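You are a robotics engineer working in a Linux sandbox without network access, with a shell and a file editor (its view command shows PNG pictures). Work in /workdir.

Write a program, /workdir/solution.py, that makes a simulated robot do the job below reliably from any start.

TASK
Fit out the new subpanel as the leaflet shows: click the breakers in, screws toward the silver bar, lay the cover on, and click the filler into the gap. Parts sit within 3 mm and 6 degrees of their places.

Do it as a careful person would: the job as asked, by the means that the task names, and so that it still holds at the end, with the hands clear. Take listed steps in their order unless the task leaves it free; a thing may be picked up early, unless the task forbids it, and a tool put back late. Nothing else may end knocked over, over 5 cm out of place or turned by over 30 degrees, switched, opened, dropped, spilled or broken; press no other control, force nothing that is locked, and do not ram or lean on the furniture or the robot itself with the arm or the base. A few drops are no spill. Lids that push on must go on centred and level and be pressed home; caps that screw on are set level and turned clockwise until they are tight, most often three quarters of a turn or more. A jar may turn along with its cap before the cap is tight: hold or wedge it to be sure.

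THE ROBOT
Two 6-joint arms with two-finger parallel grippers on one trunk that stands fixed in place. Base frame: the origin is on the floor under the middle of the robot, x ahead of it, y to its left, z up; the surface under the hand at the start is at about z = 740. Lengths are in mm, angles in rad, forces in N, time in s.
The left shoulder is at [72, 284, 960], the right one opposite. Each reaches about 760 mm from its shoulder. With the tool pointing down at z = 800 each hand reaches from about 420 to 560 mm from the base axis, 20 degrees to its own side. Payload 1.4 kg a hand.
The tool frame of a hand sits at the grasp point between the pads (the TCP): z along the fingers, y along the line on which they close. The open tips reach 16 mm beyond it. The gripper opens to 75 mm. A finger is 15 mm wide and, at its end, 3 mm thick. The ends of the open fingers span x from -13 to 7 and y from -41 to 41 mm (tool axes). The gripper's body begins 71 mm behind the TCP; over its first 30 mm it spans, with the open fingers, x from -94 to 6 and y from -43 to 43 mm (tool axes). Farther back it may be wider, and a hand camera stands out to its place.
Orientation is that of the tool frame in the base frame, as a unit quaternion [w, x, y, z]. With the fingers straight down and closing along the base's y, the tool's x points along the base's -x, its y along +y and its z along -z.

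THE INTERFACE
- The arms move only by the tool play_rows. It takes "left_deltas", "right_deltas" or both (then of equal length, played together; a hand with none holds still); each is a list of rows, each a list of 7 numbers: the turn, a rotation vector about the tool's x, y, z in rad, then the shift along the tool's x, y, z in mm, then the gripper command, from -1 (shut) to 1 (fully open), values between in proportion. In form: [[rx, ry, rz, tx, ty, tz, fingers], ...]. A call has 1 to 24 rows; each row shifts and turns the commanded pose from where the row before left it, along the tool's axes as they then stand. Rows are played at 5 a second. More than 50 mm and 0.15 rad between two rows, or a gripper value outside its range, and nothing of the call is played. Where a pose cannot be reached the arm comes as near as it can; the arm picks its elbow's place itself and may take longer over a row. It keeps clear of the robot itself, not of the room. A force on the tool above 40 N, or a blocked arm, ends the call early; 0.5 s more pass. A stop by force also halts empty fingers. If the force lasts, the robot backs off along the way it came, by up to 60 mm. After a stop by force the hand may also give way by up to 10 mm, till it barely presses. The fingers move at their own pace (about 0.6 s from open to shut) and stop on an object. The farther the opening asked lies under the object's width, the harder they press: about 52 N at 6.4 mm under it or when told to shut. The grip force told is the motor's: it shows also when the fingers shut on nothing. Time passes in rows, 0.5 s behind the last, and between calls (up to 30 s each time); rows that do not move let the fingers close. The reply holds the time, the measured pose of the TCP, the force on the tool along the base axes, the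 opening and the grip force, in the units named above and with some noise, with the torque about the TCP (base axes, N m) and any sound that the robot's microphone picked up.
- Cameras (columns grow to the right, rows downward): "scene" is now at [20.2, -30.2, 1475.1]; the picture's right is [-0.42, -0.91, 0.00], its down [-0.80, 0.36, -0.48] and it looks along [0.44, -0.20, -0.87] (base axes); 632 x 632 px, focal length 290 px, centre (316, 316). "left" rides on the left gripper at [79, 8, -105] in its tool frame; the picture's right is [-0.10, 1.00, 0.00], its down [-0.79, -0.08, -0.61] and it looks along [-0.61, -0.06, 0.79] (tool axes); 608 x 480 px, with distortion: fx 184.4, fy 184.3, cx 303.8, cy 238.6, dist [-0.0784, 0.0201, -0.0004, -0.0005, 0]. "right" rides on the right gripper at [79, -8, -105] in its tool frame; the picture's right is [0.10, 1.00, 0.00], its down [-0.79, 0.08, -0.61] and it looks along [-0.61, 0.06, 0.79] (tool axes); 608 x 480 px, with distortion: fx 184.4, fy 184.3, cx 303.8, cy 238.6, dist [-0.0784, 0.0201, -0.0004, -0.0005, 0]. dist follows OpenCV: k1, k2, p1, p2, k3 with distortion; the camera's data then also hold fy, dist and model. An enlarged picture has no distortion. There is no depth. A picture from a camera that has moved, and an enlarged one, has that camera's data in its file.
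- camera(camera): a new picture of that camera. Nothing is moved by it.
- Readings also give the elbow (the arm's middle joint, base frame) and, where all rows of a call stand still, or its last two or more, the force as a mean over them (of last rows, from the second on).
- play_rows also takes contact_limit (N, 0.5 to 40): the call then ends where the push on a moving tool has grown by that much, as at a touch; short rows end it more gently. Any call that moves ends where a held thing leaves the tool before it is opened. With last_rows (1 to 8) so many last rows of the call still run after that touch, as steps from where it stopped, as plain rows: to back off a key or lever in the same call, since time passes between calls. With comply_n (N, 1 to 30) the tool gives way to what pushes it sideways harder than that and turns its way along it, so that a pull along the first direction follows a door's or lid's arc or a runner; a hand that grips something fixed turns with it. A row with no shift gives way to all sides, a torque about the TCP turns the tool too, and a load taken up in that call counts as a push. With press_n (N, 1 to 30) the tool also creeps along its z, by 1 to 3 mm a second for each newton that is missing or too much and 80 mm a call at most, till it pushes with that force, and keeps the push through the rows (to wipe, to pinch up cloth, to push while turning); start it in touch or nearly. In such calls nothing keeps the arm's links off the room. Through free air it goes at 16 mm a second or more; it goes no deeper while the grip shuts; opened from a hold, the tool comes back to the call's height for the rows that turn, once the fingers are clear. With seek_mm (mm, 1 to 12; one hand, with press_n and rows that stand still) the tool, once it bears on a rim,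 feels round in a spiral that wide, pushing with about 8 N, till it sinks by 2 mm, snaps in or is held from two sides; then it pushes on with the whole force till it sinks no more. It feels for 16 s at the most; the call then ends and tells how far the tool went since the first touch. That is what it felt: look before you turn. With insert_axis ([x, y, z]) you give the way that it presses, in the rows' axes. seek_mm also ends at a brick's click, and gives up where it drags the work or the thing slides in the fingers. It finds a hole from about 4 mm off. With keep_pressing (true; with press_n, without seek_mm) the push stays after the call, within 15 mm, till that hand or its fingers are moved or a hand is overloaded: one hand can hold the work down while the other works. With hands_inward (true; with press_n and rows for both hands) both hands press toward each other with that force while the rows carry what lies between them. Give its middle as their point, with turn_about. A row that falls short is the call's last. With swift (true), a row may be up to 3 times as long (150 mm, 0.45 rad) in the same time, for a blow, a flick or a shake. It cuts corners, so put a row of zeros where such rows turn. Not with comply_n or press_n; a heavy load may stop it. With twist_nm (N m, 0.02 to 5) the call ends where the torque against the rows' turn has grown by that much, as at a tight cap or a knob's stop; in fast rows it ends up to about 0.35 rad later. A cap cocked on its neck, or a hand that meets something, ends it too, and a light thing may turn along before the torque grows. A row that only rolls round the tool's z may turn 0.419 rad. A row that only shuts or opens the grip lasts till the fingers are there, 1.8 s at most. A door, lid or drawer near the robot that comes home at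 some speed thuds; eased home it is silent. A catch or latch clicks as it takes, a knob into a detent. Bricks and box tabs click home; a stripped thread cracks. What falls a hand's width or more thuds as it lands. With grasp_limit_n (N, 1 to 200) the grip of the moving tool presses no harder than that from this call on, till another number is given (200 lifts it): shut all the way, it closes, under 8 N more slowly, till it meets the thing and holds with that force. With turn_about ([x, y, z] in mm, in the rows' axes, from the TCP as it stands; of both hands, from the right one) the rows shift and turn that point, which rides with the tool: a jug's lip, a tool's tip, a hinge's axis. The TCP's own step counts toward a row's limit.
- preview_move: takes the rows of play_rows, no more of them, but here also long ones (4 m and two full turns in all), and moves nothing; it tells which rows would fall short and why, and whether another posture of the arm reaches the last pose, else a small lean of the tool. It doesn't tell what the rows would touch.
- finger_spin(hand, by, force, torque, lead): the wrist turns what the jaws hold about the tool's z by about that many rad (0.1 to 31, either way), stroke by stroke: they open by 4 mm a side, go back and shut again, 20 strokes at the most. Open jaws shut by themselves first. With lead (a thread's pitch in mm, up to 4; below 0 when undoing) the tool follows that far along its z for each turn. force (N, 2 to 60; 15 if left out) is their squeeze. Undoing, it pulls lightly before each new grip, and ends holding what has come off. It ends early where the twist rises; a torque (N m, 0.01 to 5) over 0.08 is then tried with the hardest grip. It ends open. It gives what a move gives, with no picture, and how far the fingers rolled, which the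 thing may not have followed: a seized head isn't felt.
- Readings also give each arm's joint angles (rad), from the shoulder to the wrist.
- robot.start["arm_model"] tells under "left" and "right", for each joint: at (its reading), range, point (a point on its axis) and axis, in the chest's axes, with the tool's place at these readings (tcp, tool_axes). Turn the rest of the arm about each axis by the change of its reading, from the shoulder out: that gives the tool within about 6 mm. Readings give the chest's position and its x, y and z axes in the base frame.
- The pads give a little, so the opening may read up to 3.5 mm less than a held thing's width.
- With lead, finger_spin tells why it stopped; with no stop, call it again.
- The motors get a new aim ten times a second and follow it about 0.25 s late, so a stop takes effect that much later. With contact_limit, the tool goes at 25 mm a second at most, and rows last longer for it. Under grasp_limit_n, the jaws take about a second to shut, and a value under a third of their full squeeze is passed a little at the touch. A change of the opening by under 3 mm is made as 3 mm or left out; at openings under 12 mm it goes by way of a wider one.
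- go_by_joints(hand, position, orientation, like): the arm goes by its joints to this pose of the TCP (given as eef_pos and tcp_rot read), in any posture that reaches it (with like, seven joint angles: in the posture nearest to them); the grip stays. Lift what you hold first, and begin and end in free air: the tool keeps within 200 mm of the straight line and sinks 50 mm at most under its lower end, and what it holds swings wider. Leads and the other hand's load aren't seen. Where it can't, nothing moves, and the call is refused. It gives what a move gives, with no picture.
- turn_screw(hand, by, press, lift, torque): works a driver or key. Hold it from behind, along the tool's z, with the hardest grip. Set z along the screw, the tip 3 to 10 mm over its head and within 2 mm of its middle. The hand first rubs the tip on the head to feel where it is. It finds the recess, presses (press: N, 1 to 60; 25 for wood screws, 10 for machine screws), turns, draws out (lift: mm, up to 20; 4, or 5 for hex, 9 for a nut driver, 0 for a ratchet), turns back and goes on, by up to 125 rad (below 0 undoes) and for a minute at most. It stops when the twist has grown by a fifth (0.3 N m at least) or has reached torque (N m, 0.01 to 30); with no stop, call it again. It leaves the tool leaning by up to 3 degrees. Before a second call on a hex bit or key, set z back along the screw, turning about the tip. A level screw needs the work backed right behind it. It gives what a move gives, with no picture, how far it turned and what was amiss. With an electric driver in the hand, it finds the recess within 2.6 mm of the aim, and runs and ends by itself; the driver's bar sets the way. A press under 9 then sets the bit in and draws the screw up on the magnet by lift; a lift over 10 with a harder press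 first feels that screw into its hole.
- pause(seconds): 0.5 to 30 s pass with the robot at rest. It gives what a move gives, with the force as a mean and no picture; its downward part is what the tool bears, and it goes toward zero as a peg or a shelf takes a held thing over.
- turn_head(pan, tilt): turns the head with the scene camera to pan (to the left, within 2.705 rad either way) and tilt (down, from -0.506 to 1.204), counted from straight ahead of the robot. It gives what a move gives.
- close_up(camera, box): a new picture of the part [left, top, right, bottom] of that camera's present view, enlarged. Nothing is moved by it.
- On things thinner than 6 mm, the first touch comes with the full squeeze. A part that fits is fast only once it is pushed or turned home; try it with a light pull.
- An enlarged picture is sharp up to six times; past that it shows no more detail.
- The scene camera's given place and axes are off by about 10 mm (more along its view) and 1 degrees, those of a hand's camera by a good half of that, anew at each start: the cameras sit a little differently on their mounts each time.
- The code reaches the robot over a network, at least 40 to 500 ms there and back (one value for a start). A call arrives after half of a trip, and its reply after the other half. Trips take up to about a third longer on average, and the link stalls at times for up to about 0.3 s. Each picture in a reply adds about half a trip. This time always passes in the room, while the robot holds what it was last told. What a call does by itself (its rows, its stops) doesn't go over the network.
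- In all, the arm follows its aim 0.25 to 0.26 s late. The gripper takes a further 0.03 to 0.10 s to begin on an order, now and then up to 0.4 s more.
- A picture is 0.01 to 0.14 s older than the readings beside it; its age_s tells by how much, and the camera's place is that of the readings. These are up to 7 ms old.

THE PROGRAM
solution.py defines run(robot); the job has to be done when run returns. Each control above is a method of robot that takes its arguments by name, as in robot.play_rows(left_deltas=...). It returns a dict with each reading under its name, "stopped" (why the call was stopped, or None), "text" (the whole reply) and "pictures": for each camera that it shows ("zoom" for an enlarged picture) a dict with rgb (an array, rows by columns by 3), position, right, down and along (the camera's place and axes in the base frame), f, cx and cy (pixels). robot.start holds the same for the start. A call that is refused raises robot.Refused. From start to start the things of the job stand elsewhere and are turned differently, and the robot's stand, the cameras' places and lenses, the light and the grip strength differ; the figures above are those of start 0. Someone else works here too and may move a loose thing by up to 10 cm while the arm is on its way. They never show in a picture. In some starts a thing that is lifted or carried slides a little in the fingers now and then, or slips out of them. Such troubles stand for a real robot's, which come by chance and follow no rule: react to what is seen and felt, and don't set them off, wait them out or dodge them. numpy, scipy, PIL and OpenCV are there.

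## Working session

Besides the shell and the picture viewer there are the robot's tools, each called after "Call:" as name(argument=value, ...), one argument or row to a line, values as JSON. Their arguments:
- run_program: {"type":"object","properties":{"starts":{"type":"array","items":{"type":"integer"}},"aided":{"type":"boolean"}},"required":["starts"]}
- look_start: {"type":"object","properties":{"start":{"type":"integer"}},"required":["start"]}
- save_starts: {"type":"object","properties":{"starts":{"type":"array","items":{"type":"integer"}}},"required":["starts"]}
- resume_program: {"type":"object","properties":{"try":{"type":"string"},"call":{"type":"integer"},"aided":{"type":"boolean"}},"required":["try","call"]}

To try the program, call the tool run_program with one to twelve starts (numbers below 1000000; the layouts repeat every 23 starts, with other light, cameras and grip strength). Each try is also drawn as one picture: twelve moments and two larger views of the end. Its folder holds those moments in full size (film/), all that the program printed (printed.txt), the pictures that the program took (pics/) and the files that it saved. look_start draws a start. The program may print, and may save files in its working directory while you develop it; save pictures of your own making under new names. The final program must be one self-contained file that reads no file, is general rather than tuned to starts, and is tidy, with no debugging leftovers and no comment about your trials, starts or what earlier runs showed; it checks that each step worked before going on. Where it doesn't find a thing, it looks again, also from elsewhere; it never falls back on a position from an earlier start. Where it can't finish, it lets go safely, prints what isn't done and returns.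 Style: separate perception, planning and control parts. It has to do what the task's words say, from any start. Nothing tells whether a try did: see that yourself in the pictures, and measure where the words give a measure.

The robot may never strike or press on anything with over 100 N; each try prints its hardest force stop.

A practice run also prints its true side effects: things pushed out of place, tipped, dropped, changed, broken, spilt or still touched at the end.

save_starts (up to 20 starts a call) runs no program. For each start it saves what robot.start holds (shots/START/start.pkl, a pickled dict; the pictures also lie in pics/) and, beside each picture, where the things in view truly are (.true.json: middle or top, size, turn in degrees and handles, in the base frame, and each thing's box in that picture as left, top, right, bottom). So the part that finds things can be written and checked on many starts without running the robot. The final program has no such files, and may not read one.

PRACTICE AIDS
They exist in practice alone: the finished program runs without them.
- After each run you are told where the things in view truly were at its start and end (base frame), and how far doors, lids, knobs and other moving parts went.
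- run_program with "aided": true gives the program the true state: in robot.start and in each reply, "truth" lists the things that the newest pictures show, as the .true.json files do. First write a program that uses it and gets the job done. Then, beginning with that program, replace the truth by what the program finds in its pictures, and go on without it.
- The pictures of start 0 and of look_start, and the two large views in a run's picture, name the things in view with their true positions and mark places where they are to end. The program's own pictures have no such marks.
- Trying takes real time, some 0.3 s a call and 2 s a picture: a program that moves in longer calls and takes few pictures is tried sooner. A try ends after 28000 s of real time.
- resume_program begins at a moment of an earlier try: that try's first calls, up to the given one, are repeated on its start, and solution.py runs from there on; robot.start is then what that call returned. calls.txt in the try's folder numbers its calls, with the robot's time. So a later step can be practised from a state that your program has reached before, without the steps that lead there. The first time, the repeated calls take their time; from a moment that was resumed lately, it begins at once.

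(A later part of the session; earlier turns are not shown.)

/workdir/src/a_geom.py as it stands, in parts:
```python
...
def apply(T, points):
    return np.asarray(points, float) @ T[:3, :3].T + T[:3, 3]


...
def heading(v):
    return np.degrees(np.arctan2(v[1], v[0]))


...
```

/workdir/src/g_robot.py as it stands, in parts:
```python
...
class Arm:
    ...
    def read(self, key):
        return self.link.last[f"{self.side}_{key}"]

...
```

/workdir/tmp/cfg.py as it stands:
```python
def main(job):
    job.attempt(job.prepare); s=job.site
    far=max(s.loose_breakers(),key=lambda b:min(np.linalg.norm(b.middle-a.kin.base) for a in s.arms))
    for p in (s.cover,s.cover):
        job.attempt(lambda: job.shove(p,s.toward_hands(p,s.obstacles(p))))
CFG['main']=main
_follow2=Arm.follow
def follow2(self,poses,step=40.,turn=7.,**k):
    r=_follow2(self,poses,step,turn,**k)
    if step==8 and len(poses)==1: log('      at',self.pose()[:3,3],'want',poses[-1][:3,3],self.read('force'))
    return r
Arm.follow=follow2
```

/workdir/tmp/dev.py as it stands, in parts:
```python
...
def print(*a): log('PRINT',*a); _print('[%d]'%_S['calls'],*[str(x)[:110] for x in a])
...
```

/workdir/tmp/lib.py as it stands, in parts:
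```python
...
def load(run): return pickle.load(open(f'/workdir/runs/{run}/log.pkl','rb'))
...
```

```bash
cd /workdir; cat src/n_skills.py src/o_job.py
```

```text
# ======================================================================================
# Control: what the hands do. Each skill ends in free air, also when it fails.
# ======================================================================================

class Hands:
    def __init__(self, link, site, eyes):
        self.link, self.site, self.eyes, self.arms = link, site, eyes, site.arms
        self.rng, self.parked = np.random.default_rng(0), {}

    def holder(self):
        return next((arm for arm in self.arms if arm.load is not None), None)

    def travel(self, arm, goal, onward=()):
        """Go round everything to a pose, and straight on from there."""
        spheres = hand_spheres(max(arm.opening, arm.read("finger_gap")))
        if arm.load is not None:
            body = filled(arm.load.shape)
            spheres = np.concatenate([spheres, np.column_stack([apply(arm.hold, body[:, :3]), body[:, 3]])])
        self.parked.pop(arm, None)
        for _ in range(3):
            path = find_path(arm, self.site.obstacles(), spheres, goal, self.rng)
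            if path is None:
                break
            for k in range(0, len(path), 12):
                arm.follow(path[k:k + 12])
            if gap(arm.pose(), goal)[0] < 20:
                arm.settle(goal, 2.5, 1.5, 2)
                return arm.follow(onward, 12)
        raise Setback(f"no free way for the {arm.side} hand")

    def park(self, arm, swing=80.0):
        if self.parked.get(arm) != swing:
            R = rot_z(swing if arm.side == "left" else -swing)
            self.travel(arm, pose(R @ DOWN, arm.kin.base * [1, 1, 0] + R @ [240, 0, 1000]))
            self.parked[arm] = swing

    def make_way(self, arm):
        for other in self.arms:
            if other is not arm and other not in self.parked:
                self.park(other)

    def hover(self, arm, T, height):
        """Go to as high over a pose as the arm gets, up to a height."""
        poses = np.array([raised(T, h) for h in np.linspace(height, 0, 7)])
        _, reach, turn, _ = arm.solve(poses)
        self.make_way(arm)
        self.travel(arm, poses[np.argmax((reach > 3) & (turn > 0.04))])

    def view(self, arm, point):
        """Go to where the hand's camera has a point of the table in sight, clear of the fingers."""
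        turns = [rot_z(heading(point - arm.kin.base)) @ rot_y(-tilt) @ DOWN for tilt in range(0, 61, 10)]
        poses = np.array([pose(R, point - R @ (arm.mount[:3, 3] + distance * unit([-0.15, 0, 1])))
                          for distance in range(320, 900, 60) for R in turns])
        _, reach, turn, _ = arm.solve(poses)
        good = (reach > 10) & (turn > 0.25) & (self.site.obstacles().room(poses, hand_spheres(OPEN), cap=60) > 50)
        if not good.any():
            raise Setback(f"the {arm.side} hand gets no view of the table")
        arm.opening = OPEN
        self.hover(arm, poses[good.argmax()], 0)

    def find(self, arm, thing, view=None):
        view = self.eyes.look(arm, thing, view)
        if view is None:
            if thing is not self.site.panel and thing is not self.site.cover:
                thing.lose(thing.middle)
            raise Setback(f"the {thing.kind} is not where it was")
        return view

    def find_load(self, arm, view=None):
        if self.eyes.look_in_hand(arm, view) is None:
            arm.still(3)
            if self.eyes.look_in_hand(arm, None, 4.0) is None:
                raise Setback(f"cannot make out how the {arm.load.kind} sits in the hand")

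    def calibrate(self, arm):
        """Learn the camera's place on the hand and the arm's errors, by looking at the panel."""
        found = False
        for offset in ([-80, 60, 0], [40, -60, 0]):
            self.view(arm, self.site.panel.middle + offset)
            found = found or calibrate_mount(arm)
            self.find(arm, self.site.panel)

    def close_in(self, arm, tool, grasp):
        """Bring the open fingers the last bit of the way to tool(), and shut them."""
        arm.settle(tool(16), 1.0, 1.0)
        if arm.follow([tool()], 5, contact_limit=20):
            raise Setback("the fingers met something on the way in")
        arm.settle(tool())
        arm.set_opening(0)
        if not -4.5 < arm.read("finger_gap") - grasp.width < 1.5:
            raise Setback("the fingers missed their hold")

    def pick(self, arm, part, grasp):
        """Pick a part up, unless a closer look shows that the grasp does not suit."""
        tool = lambda back=0.0: backed(part.T @ grasp.T, back)
        arm.opening, planned = grasp.opening, part.T
        suits = lambda: gap(planned, part.T)[1] < 45 and workable(arm, self.site.obstacles(part), tool(), arm.opening)
        self.hover(arm, tool(BACK_OFF), 50)
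        part.loosen(5, 4)
        self.find(arm, part)
        if not suits():
            return
        self.travel(arm, tool(BACK_OFF), [tool(16)])
        try:
            self.find(arm, part)
            if not suits():
                return arm.follow([backed(arm.pose(), BACK_OFF)], 12)
            self.close_in(arm, tool, grasp)
        except Setback:
            grasp.penalty += 0.3
            self.let_go(arm, grasp)
            raise
        arm.load, arm.grasp, arm.hold, part.anchor = part, grasp, inv(grasp.T), None
        arm.shift(25 * EZ, 8)
        self.find_load(arm)

    def let_go(self, arm, grasp):
        arm.load = None
        arm.set_opening(grasp.opening)
        clear = raised(arm.pose(), 7)
        arm.follow([clear, backed(clear, BACK_OFF - 5)], 7)

    def set_down(self, arm, place):
        part, tool = arm.load, lambda: place @ inv(arm.hold)
        self.hover(arm, raised(tool(), 25), 0)
        self.find_load(arm)
        arm.follow([raised(tool(), 10)], 8)
        arm.settle(raised(tool(), 10), 1.5, 1.0)
        if arm.feel_down(tool(), 4, 12) > 9:
            arm.shift(30 * EZ)
            raise Setback(f"something is under the {part.kind}")
        arm.bear(1.5)
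        reached = arm.pose() @ arm.hold
        self.let_go(arm, arm.grasp)
        part.put(shifted(place, (reached - place)[:3, 3] * [1, 1, 0]), 5, 4)
        self.find(arm, part)

    def shove_along(self, arm, start, way):
        if arm.feel_down(start, 10) > 4:
            raise Setback("the fingers do not get down beside what they are to push")
        for part in np.array_split(way, -(-len(way) // 3)):
            arm.follow(part, 8)
        arm.settle(way[-1], 2.0, 2.0)
        arm.bear(0)
        arm.bear(0)
        arm.shift(5 * unit((start - way[-1])[:3, 3]))

    def drag_along(self, arm, start, way, press):
        if not -15 < arm.feel_down(start, 0, 16) < 2:
            raise Setback("the fingers do not come down on what they are to drag")
        height = arm.pose()[2, 3]
        for T in [arm.pose()] * 3 + way + way[-1:]:
            here = arm.pose()[2, 3]
            if here < height - 8:
                break
            arm.follow([raised(T, here - T[2, 3] - 0.55 * (press - arm.read("force")[2]))], 8)
        arm.relax()

    def push(self, thing, arm, drags, tools, expected):
        """Slide a thing with the shut fingers, along tool poses that were planned for where it seemed to be."""
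        planned = thing.T
        arm.opening = 0.0
        self.hover(arm, tools[0], 30)
        thing.loosen(4, 3)
        self.find(arm, thing)
        if gap(planned, thing.T)[0] > 20:
            return
        self.travel(arm, thing.T @ inv(planned) @ tools[0])
        self.find(arm, thing)
        above, start, *way = thing.T @ inv(planned) @ np.array(tools)
        expected = thing.T @ inv(planned) @ expected
        arm.follow([raised(start, 22)], 8)
        arm.settle(raised(start, 22), 1.0, 1.0)
        try:
            if drags:
                self.drag_along(arm, start, way, 19 if thing is self.site.cover else 7)
            else:
                self.shove_along(arm, start, way)
        finally:
            arm.shift(45 * EZ)
        thing.put(blend(thing.T, expected, 0.8), 6 + 0.25 * gap(thing.T, expected)[0], 10)
        self.view(arm, thing.middle)
        self.find(arm, thing)

    def sight(self, arm, seat):
        """Find the panel round a seat, and the load, in one picture."""
        corners = arm.load.shape.corners
        points = np.concatenate([apply(self.site.panel.T @ seat, corners), apply(arm.pose() @ arm.hold, corners)])
        self.find_load(arm, self.find(arm, self.site.panel, self.eyes.shoot(arm, points, 40)))

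    def lower_into(self, arm, seat, stages, beyond=0.0):
        """Bring the load down by stages of (offset along the row, height), with a look at each. Gives the height left."""
        panel = self.site.panel
        tool = lambda aside, height: panel.T @ shifted(seat, [aside, 0, height]) @ inv(arm.hold)
        self.hover(arm, tool(*stages[0]), 0)
        panel.loosen(3, 2)
        self.find(arm, panel)
        self.find_load(arm)
        for (_, height), (aside, lower) in zip(stages, stages[1:]):
            arm.settle(tool(aside, height), 0.5, 0.3)
            left = arm.feel_down(tool(aside, lower), *((0, 0) if lower else (height, beyond)))
            if left > 3.5 or not lower:
                return left + lower
            arm.settle(tool(aside, lower), 1.0, 0.5, 1)
            self.sight(arm, seat)

    def press_home(self, arm, clicks, most=36.0):
        """Push down till more clicks than some count have been heard, then take the push away."""
        for force in [*np.arange(6, most, 2.5), most, most]:
            if self.link.clicks > clicks:
                break
            arm.bear(force)
        arm.relax()

    def resists_pull(self, arm):
        height = arm.pose()[2, 3]
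        for _ in range(4):
            arm.bear(-7)
            if arm.pose()[2, 3] > height + 4:
                return False
        arm.relax()
        return True

    def install(self, arm, seat, stages, clicks):
        """Put the load in its seat and let go of it there."""
        part, panel = arm.load, self.site.panel
        height = lambda: (inv(panel.T @ seat) @ arm.pose() @ arm.hold)[2, 3]
        for _ in range(3):
            before = self.link.clicks
            try:
                left = self.lower_into(arm, seat, stages, 0 if clicks else 6)
                if clicks and left < 8:
                    self.press_home(arm, before)
                    home = self.link.clicks > before or self.resists_pull(arm)
                else:
                    arm.bear(1.5)
                    home = not clicks and left < 3
                if home:
                    self.site.attach(part, seat)
                    return self.let_go(arm, arm.grasp)
            finally:
                if arm.load is not None and height() < stages[0][1] - 5:
                    arm.shift((stages[0][1] - height()) * EZ, 8)
        arm.grasp.penalty += 0.5
        raise Setback(f"the {part.kind} does not go into its seat")

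    def press_again(self, arm, grasp, seat):
        """Take hold of a part in its seat and push it home once more."""
        panel = self.site.panel
        tool = lambda back=0.0: backed(panel.T @ seat @ grasp.T, back)
        arm.opening = grasp.opening
        self.hover(arm, tool(BACK_OFF), 30)
        panel.loosen(3, 2)
        self.find(arm, panel)
        self.travel(arm, tool(BACK_OFF), [tool(16)])
        try:
            self.find(arm, panel)
            self.close_in(arm, tool, grasp)
            self.press_home(arm, self.link.clicks, 28)
        finally:
            self.let_go(arm, grasp)
# ======================================================================================
# The job
# ======================================================================================

class Job:
    TRIES_PER_STEP, SETBACKS_IN_ALL = 7, 36
    SEARCH_POINTS = cells((650, 370), (-150, 150, -450, 450))

    def __init__(self, robot):
        self.link, belief = Link(robot), Belief()
        self.head, self.arms = Head(self.link, belief), [Arm(self.link, belief, side) for side in ("left", "right")]
        self.site = Site(belief, self.arms)
        self.eyes = Eyes(belief, self.site.things)
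        self.hands = Hands(self.link, self.site, self.eyes)
        self.stale, self.setbacks = True, 0
        self.panel_judged, self.slots = None, None

    def missing(self):
        held = [arm.load for arm in self.arms]
        return [t for t in self.site.things if t.anchor is None and t not in held]

    def look_near(self, point):
        """Search round a point of the table with a hand's camera."""
        point = np.r_[point[:2], TABLE]
        arm = min((a for a in self.arms if a.load is None), key=lambda a: np.linalg.norm(point - a.kin.base))
        self.hands.view(arm, point)
        Survey.of_spot(self.eyes, arm, point).find_small(self.missing())

    def look_round(self):
        """Take the hands out of the way and find out where everything is."""
        site = self.site
        for arm in self.arms:
            self.hands.park(arm, (80, 95, 65)[self.setbacks % 3])
        survey = Survey.of_table(self.eyes, self.head, self.arms)
        for thing in site.placed():
            thing.loosen(4, 3)
            if not survey.confirm(thing):
                thing.lose(thing.middle)
        if site.leaflet in self.missing():
            survey.find_leaflet(site.leaflet)
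        for thing in (site.panel, site.cover):
            if thing in self.missing():
                survey.find_large(thing)
        if {site.leaflet, site.panel, site.cover} & {*self.missing()}:
            raise Setback("not found: " + ", ".join(t.kind for t in self.missing()))
        for thing in self.missing():
            if thing.anchor is None and thing.lost_near is not None:
                self.look_near(thing.lost_near)
        for thing in site.placed():
            survey.erase(thing.corners)
        survey.find_small(self.missing())
        for point in self.SEARCH_POINTS:
            if self.missing():
                self.look_near(point)
        self.stale = False

    def attempt(self, step, *arguments):
        """Do a step, with a new look at the table after each setback. Gives whether it was done."""
        for _ in range(self.TRIES_PER_STEP):
            if self.setbacks >= self.SETBACKS_IN_ALL:
                break
            try:
                if self.stale:
                    self.look_round()
                step(*arguments)
                return True
            except Setback as setback:
                print("Setback:", setback)
                self.stale, self.setbacks = True, self.setbacks + 1
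        return False

    def prepare(self):
        for arm in self.arms:
            self.hands.calibrate(arm)
        self.site.mark_spots()

    def shove(self, thing, wish):
        blocks, bite, length = thing.shape.blocks, 14, {"cover": 90, "filler": 30}.get(thing.kind, 50)
        if thing is self.site.panel:
            blocks, bite, length = [b for b in blocks if b.half.max() > 100 and b.high[2] + b.frame[2, 3] > 60], 16, 130
        plan = plan_push(self.arms, thing, faces_of(thing, blocks, bite), self.site.obstacles(thing), wish, length)
        if plan is not None:
            self.hands.push(thing, *plan)
        return plan is not None

    def put_away(self, arm, keep_free=()):
        """Set the load down at the handiest free place."""
        router = self.site.router(arm.load)
        steps = router.route(router.holding(arm), np.zeros(len(router.holds)), self.site.obstacles(more=keep_free), 1)[1]
        if not steps:
            raise Setback(f"no place to set the {arm.load.kind} down")
        self.hands.set_down(arm, steps[0][1])

    def take_up(self, parts, goal, keep_free=(), set_downs=0):
        """Pick up the handiest of some like parts, or else slide one to where it is handier."""
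        site, router = self.site, self.site.router(parts[0])
        parts = [p for p in parts if p.anchor is not None]
        if not parts:
            raise Setback("the next part is not to be seen")
        routes = [router.route(router.costs_at(p.T, site.obstacles(p)), goal, site.obstacles(p, more=keep_free), set_downs)
                  for p in parts]
        best = int(np.argmin([cost for cost, _ in routes]))
        if routes[best][1]:
            arm, grasp = router.holds[routes[best][1][0][0]]
            return self.hands.pick(arm, parts[best], grasp)
        wishes = {p: site.toward_hands(p, site.obstacles(p)) for p in parts}
        if not any(self.shove(p, wishes[p]) for p in sorted(parts, key=lambda p: wishes[p](p.T[None])[0])):
            raise Setback(f"cannot get a good hold of the {parts[0].kind}")

    def fetch(self, kind, seat):
        """Get a part of some kind into a hold that suits a seat. Gives the arm that holds it."""
        site = self.site
        for _ in range(18):
            self.make_panel_handy()
            site.sort_breakers()
            parts, target, arm = site.loose(kind), site.panel.T @ seat, self.hands.holder()
            router = site.router(parts[0])
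            goal = router.costs_at(target, site.obstacles(), 80 if isinstance(parts[0], Breaker) else 55)
            if arm is None:
                self.take_up(parts, goal)
                continue
            steps = []
            if arm.load in parts:
                direct = workable(arm, site.obstacles(), target @ inv(arm.hold), arm.grasp.width + 6)
                steps = router.route(router.holding(arm), goal, site.obstacles(), 0 if direct else 1)[1]
            if not steps:
                self.put_away(arm)
            elif steps[0][1] is None:
                return arm
            else:
                self.hands.set_down(arm, steps[0][1])
        raise Setback(f"cannot get a good hold of the {kind}")

    def make_panel_handy(self):
        """Slide the panel to where its seats are in easy reach, unless it still stands as it was left."""
        site = self.site
        if self.panel_judged is not None and np.all(np.less(gap(self.panel_judged, site.panel.T), (25, 8))):
            return
        goal = site.handy_panel_pose()
        for _ in range(20):
            if gap(goal, site.panel.T)[0] < 18:
                break
            lane, things = site.in_the_way(goal)
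            arm = self.hands.holder()
            if arm is not None:
                self.put_away(arm, lane)
            elif things:
                self.take_up(things[:1], np.zeros(len(site.router(things[0]).holds)), lane, 1)
            elif not self.shove(site.panel, site.toward_pose(goal)):
                break
        self.panel_judged = site.panel.T

    def fit_breaker(self, slot):
        seat, filled = breaker_seat(slot), self.site.filled
        arm = self.fetch(LEAFLET[slot], seat)
        part, away = arm.load, sum(np.sign(slot - other) for other in filled if abs(other - slot) < 1.6)
        self.hands.install(arm, seat, [(4 * away, 85), (4 * away, 42), (2.5 * away, 16), (1.2 * away, 0)], True)
        filled[slot] = part

    def secure_breakers(self):
        """If fewer clicks hold than breakers are in, press them again, the latest first."""
        site = self.site
        for slot, part in reversed(site.filled.items()):
            if self.link.clicks >= len(site.filled):
                break
            router = site.router(part)
            costs = router.costs_at(site.panel.T @ breaker_seat(slot), site.obstacles_round(slot))
            if np.isfinite(costs).any():
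                self.hands.press_again(*router.holds[costs.argmin()], breaker_seat(slot))
        self.link.clicks = len(site.filled)

    def lay_cover(self):
        self.hands.install(self.fetch("cover", COVER_SEAT), COVER_SEAT, [(0, 56), (0, 37), (0, 18), (0, 0)], False)

    def fit_filler(self):
        self.hands.install(self.fetch("filler", FILLER_SEAT), FILLER_SEAT, [(0, 52), (0, 24), (0, 13), (0, 0)], True)

    def clear_hands(self):
        arm = self.hands.holder()
        if arm is not None:
            self.put_away(arm)
        for arm in self.arms:
            self.hands.park(arm)

    def assemble(self):
        site = self.site
        if self.slots is None:
            if not self.attempt(self.prepare):
                return
            self.attempt(self.make_panel_handy)
            self.slots = site.slot_order()
        for slot in 2 * self.slots:
            if slot not in site.filled and self.attempt(self.fit_breaker, slot) and self.link.clicks < len(site.filled):
                self.attempt(self.secure_breakers)
        if len(site.filled) == len(LEAFLET) and (site.cover not in site.things or self.attempt(self.lay_cover)):
            self.attempt(self.fit_filler)

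    def run(self):
        self.assemble()
        self.stale, self.setbacks = False, 0
        self.attempt(self.clear_hands)
        left = [t.kind for t in self.site.things if t not in (self.site.leaflet, self.site.panel)]
        print("Not done, still to go in: " + ", ".join(left) if left else "The subpanel is fitted out.")


def run(robot):
    Job(robot).run()
```

```bash
cd /workdir; cat tmp/dev.py; cat tmp/off.py; cat lg.sh m.py; ls runs shots
```

```text
import pickle,time,os,sys,types,traceback,functools
np.set_printoptions(precision=1,suppress=True,linewidth=200)
CFG=dict(resume=None,stop=None)
_S=dict(n=0,calls=0,job=None,t0=time.time(),tag='')
_F=[]
def log(*a):
    if not _F: _F.append(open('log.txt','w'))
    _print('[%d %.0f]'%(_S['calls'],_S['job'].link.last['time'] if _S['job'] else 0),*a,file=_F[0],flush=True)
import builtins
_print=builtins.print
def print(*a): log('PRINT',*a); _print('[%d]'%_S['calls'],*[str(x)[:110] for x in a])
_call=Link.call
def call(self,name,**k):
    r=_call(self,name,**k); _S['calls']+=1
    if name=='play_rows':
        side='left' if 'left_deltas' in k else 'right'
        heard=[l for l in r['text'].split('\n') if l.startswith('heard')]
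        if (r['stopped'] and 'as much as' not in r['stopped']) or heard: log('   !',side,r['stopped'],heard,r[side+'_force'],r[side+'_finger_gap'])
    return r
Link.call=call
_bf=Eyes.best_fit
def best_fit(self,view,shape,T,spread,pivot,solids,slides=()):
    fit=_bf(self,view,shape,T,spread,pivot,solids,slides); _S['fit']=fit
    if view.width<1000:
        _S['n']+=1
        im=(255*(view.rgb/255.)**.7).astype(np.uint8).copy()
        for p in Edges(view,shape,fit.T,3,solids).pixels: cv2.circle(im,tuple(np.round(p*16).astype(int)),12,(0,255,0),-1,cv2.LINE_AA,4)
        cv2.putText(im,'#%d %s %.2f'%(_S['n'],_S['tag'],fit.score),(5,18),0,.6,(255,0,0),2)
        cv2.imwrite('n%03d.jpg'%_S['n'],im[:,:,::-1],[1,80])
        if 'cover' in _S['tag'] or 'filler' in _S['tag'] or (_S['tag']=='panel' and _S['job'].site.cover not in _S['job'].site.things):
            pickle.dump(dict(jpg=cv2.imencode('.jpg',view.rgb,[1,95])[1],f=view.f,centre=view.centre,cam=view.T,tool=view.tool,T=fit.T,prior=T,spread=spread,pivot=pivot,solids=solids,tag=_S['tag'],score=fit.score),open('v%03d.pkl'%_S['n'],'wb'))
    _S['txt']='#%d sc %.2f least %.2f merit %.2f moved %s %.1fdeg'%(_S['n'],fit.score,fit.least,fit.merit,twist_between(T,fit.T,pivot)[:3],gap(T,fit.T)[1])
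    return fit
Eyes.best_fit=best_fit
_look=Eyes.look
def truth_of(thing,p):
    t=_S['job'].link.last.get('truth')
    if not t: return ''
    t=t['things'] if isinstance(t,dict) else t
    t=[x for x in t if 'centre' in x and (thing.kind.split()[0] in x['name'] if thing.kind!='panel' else x['name']=='new subpanel')]
    if not t: return ' T:unseen'
    x=min(t,key=lambda x:np.linalg.norm(np.array(x['centre'])-p)); d=np.array(x['centre'])-p
    return ' T:%s tilt%s'%(d[:2].round(),x['tilt']) if np.linalg.norm(d[:2])>14 else ''
def look(self,sensor,thing,view=None):
    _S['tag']=thing.kind; v=_look(self,sensor,thing,view); x=''
    if isinstance(thing,Breaker):
        x='sure %.1f %.2f'%(thing.sure_of_ends,thing.sure_of_nose)
        if v is not None and isinstance(sensor,Arm):
            m=colour_misfits(v,thing.shape,thing.T,self.screens(sensor,v,thing)); x+=' col '+' '.join('%s%.1f'%(k[0],m[k]) for k in m)
    log('    look',getattr(sensor,'side','head'),thing.kind,_S['txt'],x,truth_of(thing,thing.middle) if isinstance(sensor,Arm) else '','' if v is not None else 'FAILED'); return v
Eyes.look=look
_lih=Eyes.look_in_hand
def lih(self,arm,view=None,doubt=1.0):
    _S['tag']='hand '+arm.load.kind; v=_lih(self,arm,view,doubt); D=inv(arm.grasp.T)@inv(arm.hold)
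    log('    inhand',_S['txt'],'off nominal',D[:3,3],np.degrees(rotvec(D[:3,:3])),'' if v is not None else 'FAILED'); return v
Eyes.look_in_hand=lih
def desc(g):
    d=g.T[:3,2]; return ('N%+.0f'%np.degrees(np.arctan2(-d[0]-d[1],-d[2])) if g.width<51 else 'H')+'/%d'%g.area
def wrap_(cls,name,before=None,after=None):
    f=getattr(cls,name)
    def g(self,*a,**k):
        if before: before(self,*a,**k)
        r=f(self,*a,**k)
        if after: after(self,r,*a,**k)
        return r
    setattr(cls,name,g)
wrap_(Hands,'pick',lambda s,a,p,g:log('  pick',a.side,p.kind,desc(g),p.middle))
wrap_(Hands,'set_down',lambda s,a,P:(_S.pop('seat',0),None)[1] or log('  set_down',a.side,apply(P,a.load.shape.middle),'up' if P[2,2]>.9 else 'lie'))
wrap_(Hands,'push',lambda s,t,a,dr,tools,e:log('  drag' if dr else '  push',a.side,t.kind,t.middle,'->',apply(e,t.shape.middle),'at',apply(inv(t.T),apply(tools[1],PAD))),lambda s,r,t,*a:log('  pushed to',t.middle,'%.0f'%heading(t.T[:3,0])))
wrap_(Hands,'install',lambda s,a,seat,*r:(_S.update(seat=seat),log('  install',a.side,a.load.kind,desc(a.grasp))))
def rel(a): 
    D=inv(_S['job'].site.panel.T@_S['seat'])@a.pose()@a.hold; return '%s %s'%(D[:3,3],np.degrees(rotvec(D[:3,:3])))
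wrap_(Hands,'sight',None,lambda s,r,a,seat:log('    rel',rel(a)))
wrap_(Hands,'lower_into',None,lambda s,r,a,*x:log('    lowered',rel(a),'F',a.read('force')))
wrap_(Hands,'press_home',None,lambda s,r,a,*x:log('    pressed',s.link.clicks,rel(a) if a.load else '','F',a.read('force')))
wrap_(Hands,'press_again',lambda s,a,g,seat:log('  press_again',a.side,desc(g),seat[:3,3]))
wrap_(Arm,'feel_down',None,lambda s,r,*a:log('    feel left %.1f'%r,s.read('force')))
wrap_(Arm,'bear',None,lambda s,r,f:log('      bear %.1f'%f,s.read('force'),s.read('wrist_torque'),rel(s) if s.load is not None and 'seat' in _S else ''))
wrap_(Job,'look_near',lambda s,p:log('  look_near',p))
wrap_(Arm,'set_opening',None,lambda s,r,o:log('    opening %.0f ->'%o,s.read('finger_gap'),s.read('force')))
_follow=Arm.follow
def follow(self,poses,step=40.,turn=7.,**k):
    r=_follow(self,poses,step,turn,**k)
    if len(poses) and step>=40:
        d,a=gap(self.pose(),poses[-1])
        if d>8 or a>3: log('    path end error %.1f mm %.1f deg'%(d,a),self.side,poses[0][:3,3],poses[-1][:3,3],self.pose()[:3,3],len(poses),self.joints().round(2).tolist(),[l for l in self.link.last['text'].split('\n') if not l.startswith(('left','right','chest','head','time'))])
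    return r
Arm.follow=follow
_cm=calibrate_mount
def calibrate_mount(arm):
    r=_cm(arm); log('  mount',arm.side,r,(arm.mount-arm.mount_told)[:3,3],'%.1f'%gap(arm.mount,arm.mount_told)[1]); return r
def _module():
    m=types.ModuleType('sol'); m.__dict__.update(globals()); sys.modules['sol']=m
    for c in list(globals().values()):
        if isinstance(c,type) and c.__module__==__name__: c.__module__='sol'
def save(job,name):
    _module(); r=job.link.robot; job.link.robot=None; job.link.last.pop('pictures',None)
    pickle.dump((job,_S['calls']),open(name,'wb')); job.link.robot=r
class Stop(Exception): pass
_att=Job.attempt
def attempt(self,step,*a):
    name=step.__name__+''.join(str(x) for x in a if np.isscalar(x))
    log('STEP',name,'real %.0f'%(time.time()-_S['t0'])); save(self,'ck_%s.pkl'%name)
    if name==CFG['stop']: raise Stop
    return _att(self,step,*a)
Job.attempt=attempt
wrap_(Job,'look_round',None,lambda s,r:log('  survey',[(t.kind[:3],t.middle[:2].round().astype(int).tolist()) for t in s.site.placed()]))
def run(robot):
    if CFG.get('main'): _S['job']=job=Job(robot); return CFG['main'](job)
    if CFG['resume']:
        _module(); job,_S['calls']=pickle.load(open('/workdir/runs/'+CFG['resume'],'rb')); job.link.robot=robot; job.link.last.update(robot.start); job.site.routers.clear()
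    else: job=Job(robot)
    _S['job']=job
    try: job.run(); print('FINISHED real %.0f'%(time.time()-_S['t0']))
    except Stop: log('stopped')
    except Exception: log(traceback.format_exc()); _print(traceback.format_exc()[-500:]); save(job,'ck_fail.pkl')
exec(open('/workdir/tmp/lib.py').read()); exec(open('/workdir/tmp/maps.py').read().split('\n',1)[1].split("if __name__")[0])
def desc(h):
    arm,g=h; d=g.T[:3,2]; return arm.side[0]+('N%+.0f'%np.degrees(np.arctan2(-d[0]-d[1],-d[2])) if g.width<51 else 'H')
def world(n):
    class R: start=pickle.load(open(f'/workdir/shots/{n}/start.pkl','rb'))
    L=Link(R); B=Belief(); arms=[Arm(L,B,h) for h in('left','right')]; S=Site(B,arms); lay=pickle.load(open(f'/workdir/tmp/layout{n}.pkl','rb'))
    for t,(k,T) in zip(S.things,lay): t.put(T,1,1)
    S.mark_spots(); return S
def shove(S,part,wish,blocks,bite,length):
    t0=time.time(); p=plan_push(S.arms,part,faces_of(part,blocks,bite),S.obstacles(part),wish,length)
    if p is None: print('   NO PUSH',part.kind); return False
    m=part.middle; loc=apply(inv(part.T),apply(p[2][1],PAD)); part.put(p[3]); print('   drag' if p[1] else '   push',part.kind,p[0].side,'at',loc.round(),'elev %.0f'%np.degrees(np.arcsin(-p[2][0][2,2])),m[:2].round(),'->',part.middle[:2].round(),'%.1fs'%(time.time()-t0)); return True
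def bring(S,parts,goal,tag):
    t0=time.time(); Ro=S.router(parts[0])
    for k in range(8):
        rs=[(*Ro.route(Ro.costs_at(p.T,S.obstacles(p)),goal,S.obstacles(p)),p) for p in parts]
        c,st,p=min(rs,key=lambda r:r[0])
        if np.isfinite(c): (p.kind in('cover','filler') or c>5) and print(' ',tag,p.kind,'goal %.1f total %.1f'%(goal.min(),c),*[desc(Ro.holds[k]) for k,_ in st],'%.0fs'%(time.time()-t0)); return p,st
        p=min(parts,key=lambda p:S.toward_hands(p,S.obstacles(p))(p.T[None])[0])
        if not shove(S,p,S.toward_hands(p,S.obstacles(p)),p.shape.blocks,14,{'cover':90,'filler':30}.get(p.kind,50)): break
    print('  FAIL',tag,goal.min()); return p,None
if __name__=='__main__':
  for n in map(int,sys.argv[1:]):
    S=world(n); t0=time.time(); G=S.handy_panel_pose(); print('LAYOUT',n,S.panel.T[:2,3].round(),G[:2,3].round(),'%.0fs'%(time.time()-t0))
    if gap(G,S.panel.T)[0]>1:
        while True:
            lane,way=S.in_the_way(G)
            if not way: break
            p=way[0]; Ro=S.router(p); c,st=Ro.route(Ro.costs_at(p.T,S.obstacles(p)),np.zeros(len(Ro.holds)),S.obstacles(p,more=lane),1)
            if not st: print('  cannot clear',p.kind); S.things.remove(p); continue
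            p.put(st[0][1]); print('  clear',p.kind,desc(Ro.holds[st[0][0]]),p.middle.round())
        while gap(G,S.panel.T)[0]>15 and shove(S,S.panel,S.toward_pose(G),S.panel.shape.blocks[:4],16,130): pass
    for slot in S.slot_order():
        ps=S.loose(LEAFLET[slot]); goal=S.router(ps[0]).costs_at(S.panel.T@breaker_seat(slot),S.obstacles(),80)
        p,st=bring(S,ps,goal,slot); S.attach(p,breaker_seat(slot)); S.filled[slot]=p
    for p,seat in ((S.cover,COVER_SEAT),(S.filler,FILLER_SEAT)):
        goal=S.router(p).costs_at(S.panel.T@seat,S.obstacles(p),60); bring(S,[p],goal,''); S.attach(p,seat)
#!/bin/bash
# lg.sh run from to : log lines between calls
awk -v a=$2 -v b=$3 '{n=substr($1,2)+0; if($1 ~ /^\[/) on=(n>=a&&n<=b); if(on) print}' /workdir/runs/$1/log.txt | sed 's/  */ /g' | cut -c1-${4:-170}
import sys,glob
from PIL import Image
run=glob.glob(f'/workdir/runs/{sys.argv[1]}*')[0]; cols=int(sys.argv[2]); W=int(sys.argv[3]); ids=[]
for a in sys.argv[4:]:
    if '-' in a: x,y=a.split('-'); ids+=range(int(x),int(y)+1)
    else: ids.append(int(a))
ims=[Image.open(f'{run}/n{i:03d}.jpg') for i in ids]; H=int(W*480/608)
M=Image.new('RGB',(W*min(cols,len(ims)),H*((len(ims)+cols-1)//cols)))
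for k,i in enumerate(ims): M.paste(i.resize((W,H),Image.LANCZOS),((k%cols)*W,(k//cols)*H))
M.save('/workdir/tmp/a.png')
runs:
002_start1
003_start7
004_start0
004_start11
004_start3
004_start4
004_start5
004_start8
005_start8
006_start7
007_start5
007_start8
008_start7
008_start8
009_start8
010_start8
011_start8
012_start8
013_start10
014_start10
015_start10
016_start5
017_start0
017_start1
017_start10
017_start11
017_start2
017_start3
017_start4
017_start5
017_start6
017_start7
017_start8
017_start9
018_start10
019_start10
020_start0
020_start1
020_start3
020_start5
021_start10
022_start1
023_start1
024_start1
025_start0
025_start1
025_start3
025_start5
026_start5
027_start5
028_start5
029_start5

shots:
0
1
10
11
2
3
4
5
6
7
8
9
```

View /workdir/start0/pics/000_scene.png

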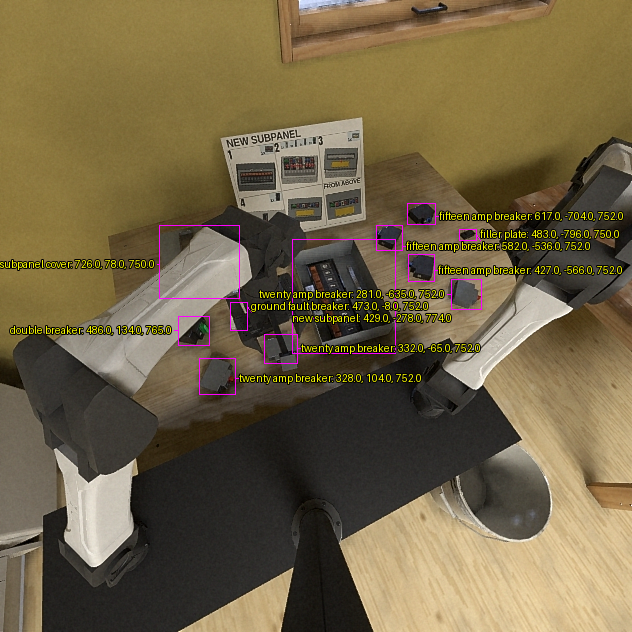

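```bash
cd /workdir; : > tmp/cfg.py; cat > tmp/ls_lay.py <<'E'
exec(open('/workdir/tmp/lib.py').read())
for n in range(12):
    lay=pickle.load(open(f'tmp/layout{n}.pkl','rb'))
    st=pickle.load(open(f'shots/{n}/start.pkl','rb'))
    print(n,' '.join('%s(%d,%d,%.0f)'%(k[:3],T[0,3],T[1,3],heading(T[:3,0])) for k,T in lay[:4]), 'chest',st['chest position'])
    print('    ',' '.join('%s(%d,%d)'%(k[:3],*apply(T,[0,0,37])[:2]) for k,T in lay[4:]))
E
python tmp/ls_lay.py; cat tmp/maps.py | head -40
```

```text
0 lea(704,-303,-100) pan(429,-278,-7) cov(726,78,-6) fil(483,-796,-178) chest [0.1, 0.1, 960.1]
     dou(486,134) twe(281,-634) fif(426,-566) gro(473,-7) twe(328,104) fif(581,-536) fif(617,-703) twe(332,-65)
1 lea(760,-96,-84) pan(586,-29,83) cov(743,353,-62) fil(557,-359,-105) chest [-0.1, -0.1, 960.1]
     dou(358,256) twe(404,-440) fif(455,-258) gro(414,144) twe(377,43) fif(595,-496) fif(381,-91) twe(485,331)
2 lea(662,-278,-85) pan(395,-198,-173) cov(684,155,111) fil(410,-597,-141) chest [0.1, -0.1, 960.1]
     dou(447,268) twe(284,142) fif(304,-455) gro(338,-3) twe(449,-430) fif(586,-576) fif(550,-377) twe(423,143)
3 lea(746,-139,-91) pan(591,-60,-94) cov(789,340,135) fil(433,-569,-53) chest [0.1, 0.0, 960.1]
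     dou(403,407) twe(611,-347) fif(389,-416) gro(315,184) twe(533,179) fif(479,-283) fif(534,-531) twe(469,300)
4 lea(727,-150,-90) pan(553,-74,-93) cov(735,283,-174) fil(626,-475,74) chest [-0.1, -0.1, 960.1]
     dou(397,377) twe(292,-136) fif(341,-542) gro(426,248) twe(348,-6) fif(587,-590) fif(381,-368) twe(334,97)
5 lea(745,-304,-96) pan(455,-227,-11) cov(776,146,-96) fil(723,-606,54) chest [-0.1, -0.1, 959.9]
     dou(495,254) twe(514,-2) fif(539,-664) gro(520,177) twe(487,-446) fif(394,-694) fif(493,-554) twe(378,60)
6 lea(747,-178,-98) pan(578,-34,-88) cov(782,345,74) fil(629,-439,-77) chest [-0.0, 0.0, 960.0]
     dou(422,402) twe(501,-248) fif(640,-263) gro(386,9) twe(353,189) fif(330,-514) fif(352,-98) twe(550,307)
7 lea(749,-149,-88) pan(543,-116,85) cov(681,338,84) fil(543,-316,-92) chest [-0.0, 0.2, 960.0]
     dou(466,393) twe(340,-12) fif(438,-421) gro(470,147) twe(302,-316) fif(372,-555) fif(680,-437) twe(341,252)
8 lea(697,-308,-89) pan(370,-201,6) cov(737,116,118) fil(553,-729,160) chest [-0.2, 0.0, 960.0]
     dou(503,210) twe(460,-15) fif(448,-512) gro(469,60) twe(367,-375) fif(297,-602) fif(482,-383) twe(602,-257)
9 lea(795,-67,-89) pan(595,-61,-83) cov(778,352,-6) fil(346,-350,127) chest [-0.2, -0.1, 960.0]
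     dou(430,240) twe(643,-317) fif(475,-290) gro(671,162) twe(346,418) fif(538,-532) fif(408,20) twe(487,391)
10 lea(718,-297,-88) pan(422,-249,-7) cov(725,192,83) fil(562,-414,39) chest [0.1, 0.2, 959.9]
     dou(463,292) twe(286,134) fif(426,-650) gro(507,28) twe(289,-63) fif(319,-440) fif(566,-585) twe(456,-461)
11 lea(734,-228,-85) pan(492,-245,171) cov(743,167,24) fil(554,-683,-59) chest [0.2, 0.0, 960.0]
     dou(407,290) twe(580,-450) fif(348,-469) gro(412,56) twe(426,-65) fif(456,-522) fif(667,-593) twe(292,46)
exec(open('/workdir/tmp/lib.py').read())
ims=[]
def alltruth(n):
    out={}
    for f in sorted(glob.glob(f'/workdir/shots/{n}/pics/*.true.json')):
        d=json.load(open(f)); L=d if isinstance(d,list) else d.get('things',d)
        for t in L: out[(t['name'],tuple(t['centre']))]=t
    return list(out.values())
if __name__=='__main__':
  for n in range(12):
    im=np.full((420,640,3),255,np.uint8); S=.42
    P=lambda x,y:(int(280-(y)*S),int(410-x*S))
    for c in ((60,300),(60,-300)):
        for r in (600,700): cv2.circle(im,P(*c),int(r*S),(200,200,255),1)
    for t in alltruth(n):
        sx,sy=t['size'][:2]
        if t['tilt']>45: sx=75
        R=rot_z(t['yaw'])[:2,:2]; c=np.array(t['centre'][:2])
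        col={'twenty':(255,0,0),'fifteen':(0,0,255),'ground':(200,150,0),'double':(0,160,0),'filler':(200,0,200)}.get(t['name'].split()[0],(0,0,0))
        if t['tilt']>45: cv2.circle(im,P(*c),int(42*S),col,2)
        else:
            pts=np.array([P(*(c+R@[a*sx/2,b*sy/2])) for a,b in((1,1),(1,-1),(-1,-1),(-1,1))]); cv2.polylines(im,[pts],True,col,2)
            if sx>200: cv2.line(im,P(*(c+R@[-100,-70])),P(*(c+R@[100,-70])),(150,150,0),3); cv2.circle(im,P(*(c+R@[-114,15])),4,(0,160,0),-1)
    cv2.putText(im,str(n),(5,25),0,1,(0,0,0),2); ims.append(im)
    print(n,len(alltruth(n)),[(t['name'][:6],t['centre'][:2],t['yaw']) for t in alltruth(n) if 'panel' in t['name'] or 'filler' in t['name']])
  tile(ims,'/workdir/tmp/a.png',3)
```

```bash
cd /workdir; grep -n -E "push|cover" runs/025_start5/log.txt | grep -v "look " | sed 's/  */ /g' | cut -c1-150 | head -60; echo; grep -n -E "push|cover" runs/025_start0/log.txt | grep -v "look " | sed 's/  */ /g' | cut -c1-150 | head -30
```

```text
488:[961 1529] STEP lay_cover real 1030
489:[961 1529] push right cover [778.4 149.9 750.6] -> [769.4 217.6 750.6] at [167.4 -37.6 7.6]
496:[984 1561] PRINT Setback: the cover is not where it was
502:[996 1574] push left cover [787.5 222.1 750.7] -> [760.5 160.6 750.7] at [-170.5 -45.7 8.7]
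509:[1018 1612] pushed to [768.8 155.1 750.7] -92
510:[1018 1612] push right cover [768.8 155.1 750.7] -> [757.1 220.6 750.7] at [167.3 -37.8 7.6]
517:[1042 1657] pushed to [776.1 225.6 750.7] -98
518:[1042 1657] push left cover [776.1 225.6 750.7] -> [748.9 157.4 750.7] at [-170.6 -23.5 8.7]
525:[1066 1700] pushed to [762. 150.9 750.7] -92
526:[1066 1700] push right cover [762. 150.9 750.7] -> [748.2 219.8 750.7] at [167.2 -26.9 7.6]
533:[1092 1747] PRINT Setback: the cover is not where it was
539:[1103 1759] push left cover [771.8 225.9 750.7] -> [745.9 154.2 750.7] at [-170.6 -12.3 8.7]
546:[1124 1797] pushed to [755.1 153.9 750.6] -90
547:[1124 1797] push right cover [755.1 153.9 750.6] -> [740.3 221.9 750.6] at [167.1 -27. 7.6]
554:[1148 1842] pushed to [757.5 225.6 750.6] -95
555:[1148 1842] push left cover [757.5 225.6 750.6] -> [730.4 150.1 750.6] at [-170.6 0.2 8.7]
562:[1171 1886] pushed to [743.8 148.3 750.6] -91
563:[1171 1886] push left cover [743.8 148.3 750.6] -> [715.7 218. 750.6] at [-111.7 29.6 13.2]
570:[1195 1923] pushed to [720.4 214.7 750.6] -83
571:[1195 1923] push left cover [720.4 214.7 750.6] -> [632.6 229.3 750.6] at [-23.6 12.2 13.3]
578:[1221 1960] pushed to [645. 231.9 750.6] -77
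579:[1221 1960] push left cover [645. 231.9 750.6] -> [557.3 211.5 750.6] at [ 5.6 117.9 8.9]
586:[1244 1990] PRINT Setback: the cover is not where it was
593:[1256 2004] push left cover [624.6 218.5 750.6] -> [535.2 226.2 750.6] at [ 49.5 117.3 8.9]
600:[1280 2049] PRINT Setback: the cover is not where it was
606:[1292 2062] pick left cover N-33/261 [601.7 220.5 750.7]
618:[1327 2122] pick right cover N+0/150 [313.2 94.2 750.6]
623:[1346 2154] install right cover N+0/150
639:[1378 2198] push right filler [ 722.5 -607.6 750. ] -> [ 702.8 -626.6 750. ] at [24.3 7.8 8.7]
646:[1397 2224] pushed to [ 700.3 -629.2 750. ] 64
647:[1397 2224] push right filler [ 700.3 -629.2 750. ] -> [ 704.1 -599.5 750. ] at [-22.7 -4.7 8.7]

259:[503 674] push right fifteen [ 610.3 -712.5 752.6] -> [ 591.3 -711.9 752.6] at [ 4.5 38.2 -22.4]
266:[524 698] pushed to [ 605.9 -712.8 752.6] -39
267:[524 698] push right fifteen [ 605.9 -712.8 752.6] -> [ 578.5 -715.3 752.6] at [ 4.5 25.2 -23. ]
274:[544 718] pushed to [ 587.8 -717.8 752.6] -43
436:[885 1160] STEP lay_cover real 814
437:[885 1160] push left cover [730.5 72.6 750.6] -> [640.9 80.9 750.6] at [-113.1 0.3 13.9]
444:[910 1195] pushed to [642.2 78. 750.6] -4
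445:[910 1195] pick left cover N-33/108 [642.2 78. 750.6]
456:[939 1230] pick right cover N+0/150 [362.2 39.1 750.6]
460:[951 1251] PRINT Setback: the cover is not where it was
467:[965 1263] pick right cover N+12/149 [300.2 76.3 750.6]
472:[982 1291] install right cover N+12/149
490:[1011 1327] push right filler [ 475.2 -804.3 750. ] -> [ 465.3 -776. 750. ] at [ 13.6 -37.2 9.6]
497:[1034 1354] pushed to [ 467.9 -781.4 750. ] 3
```

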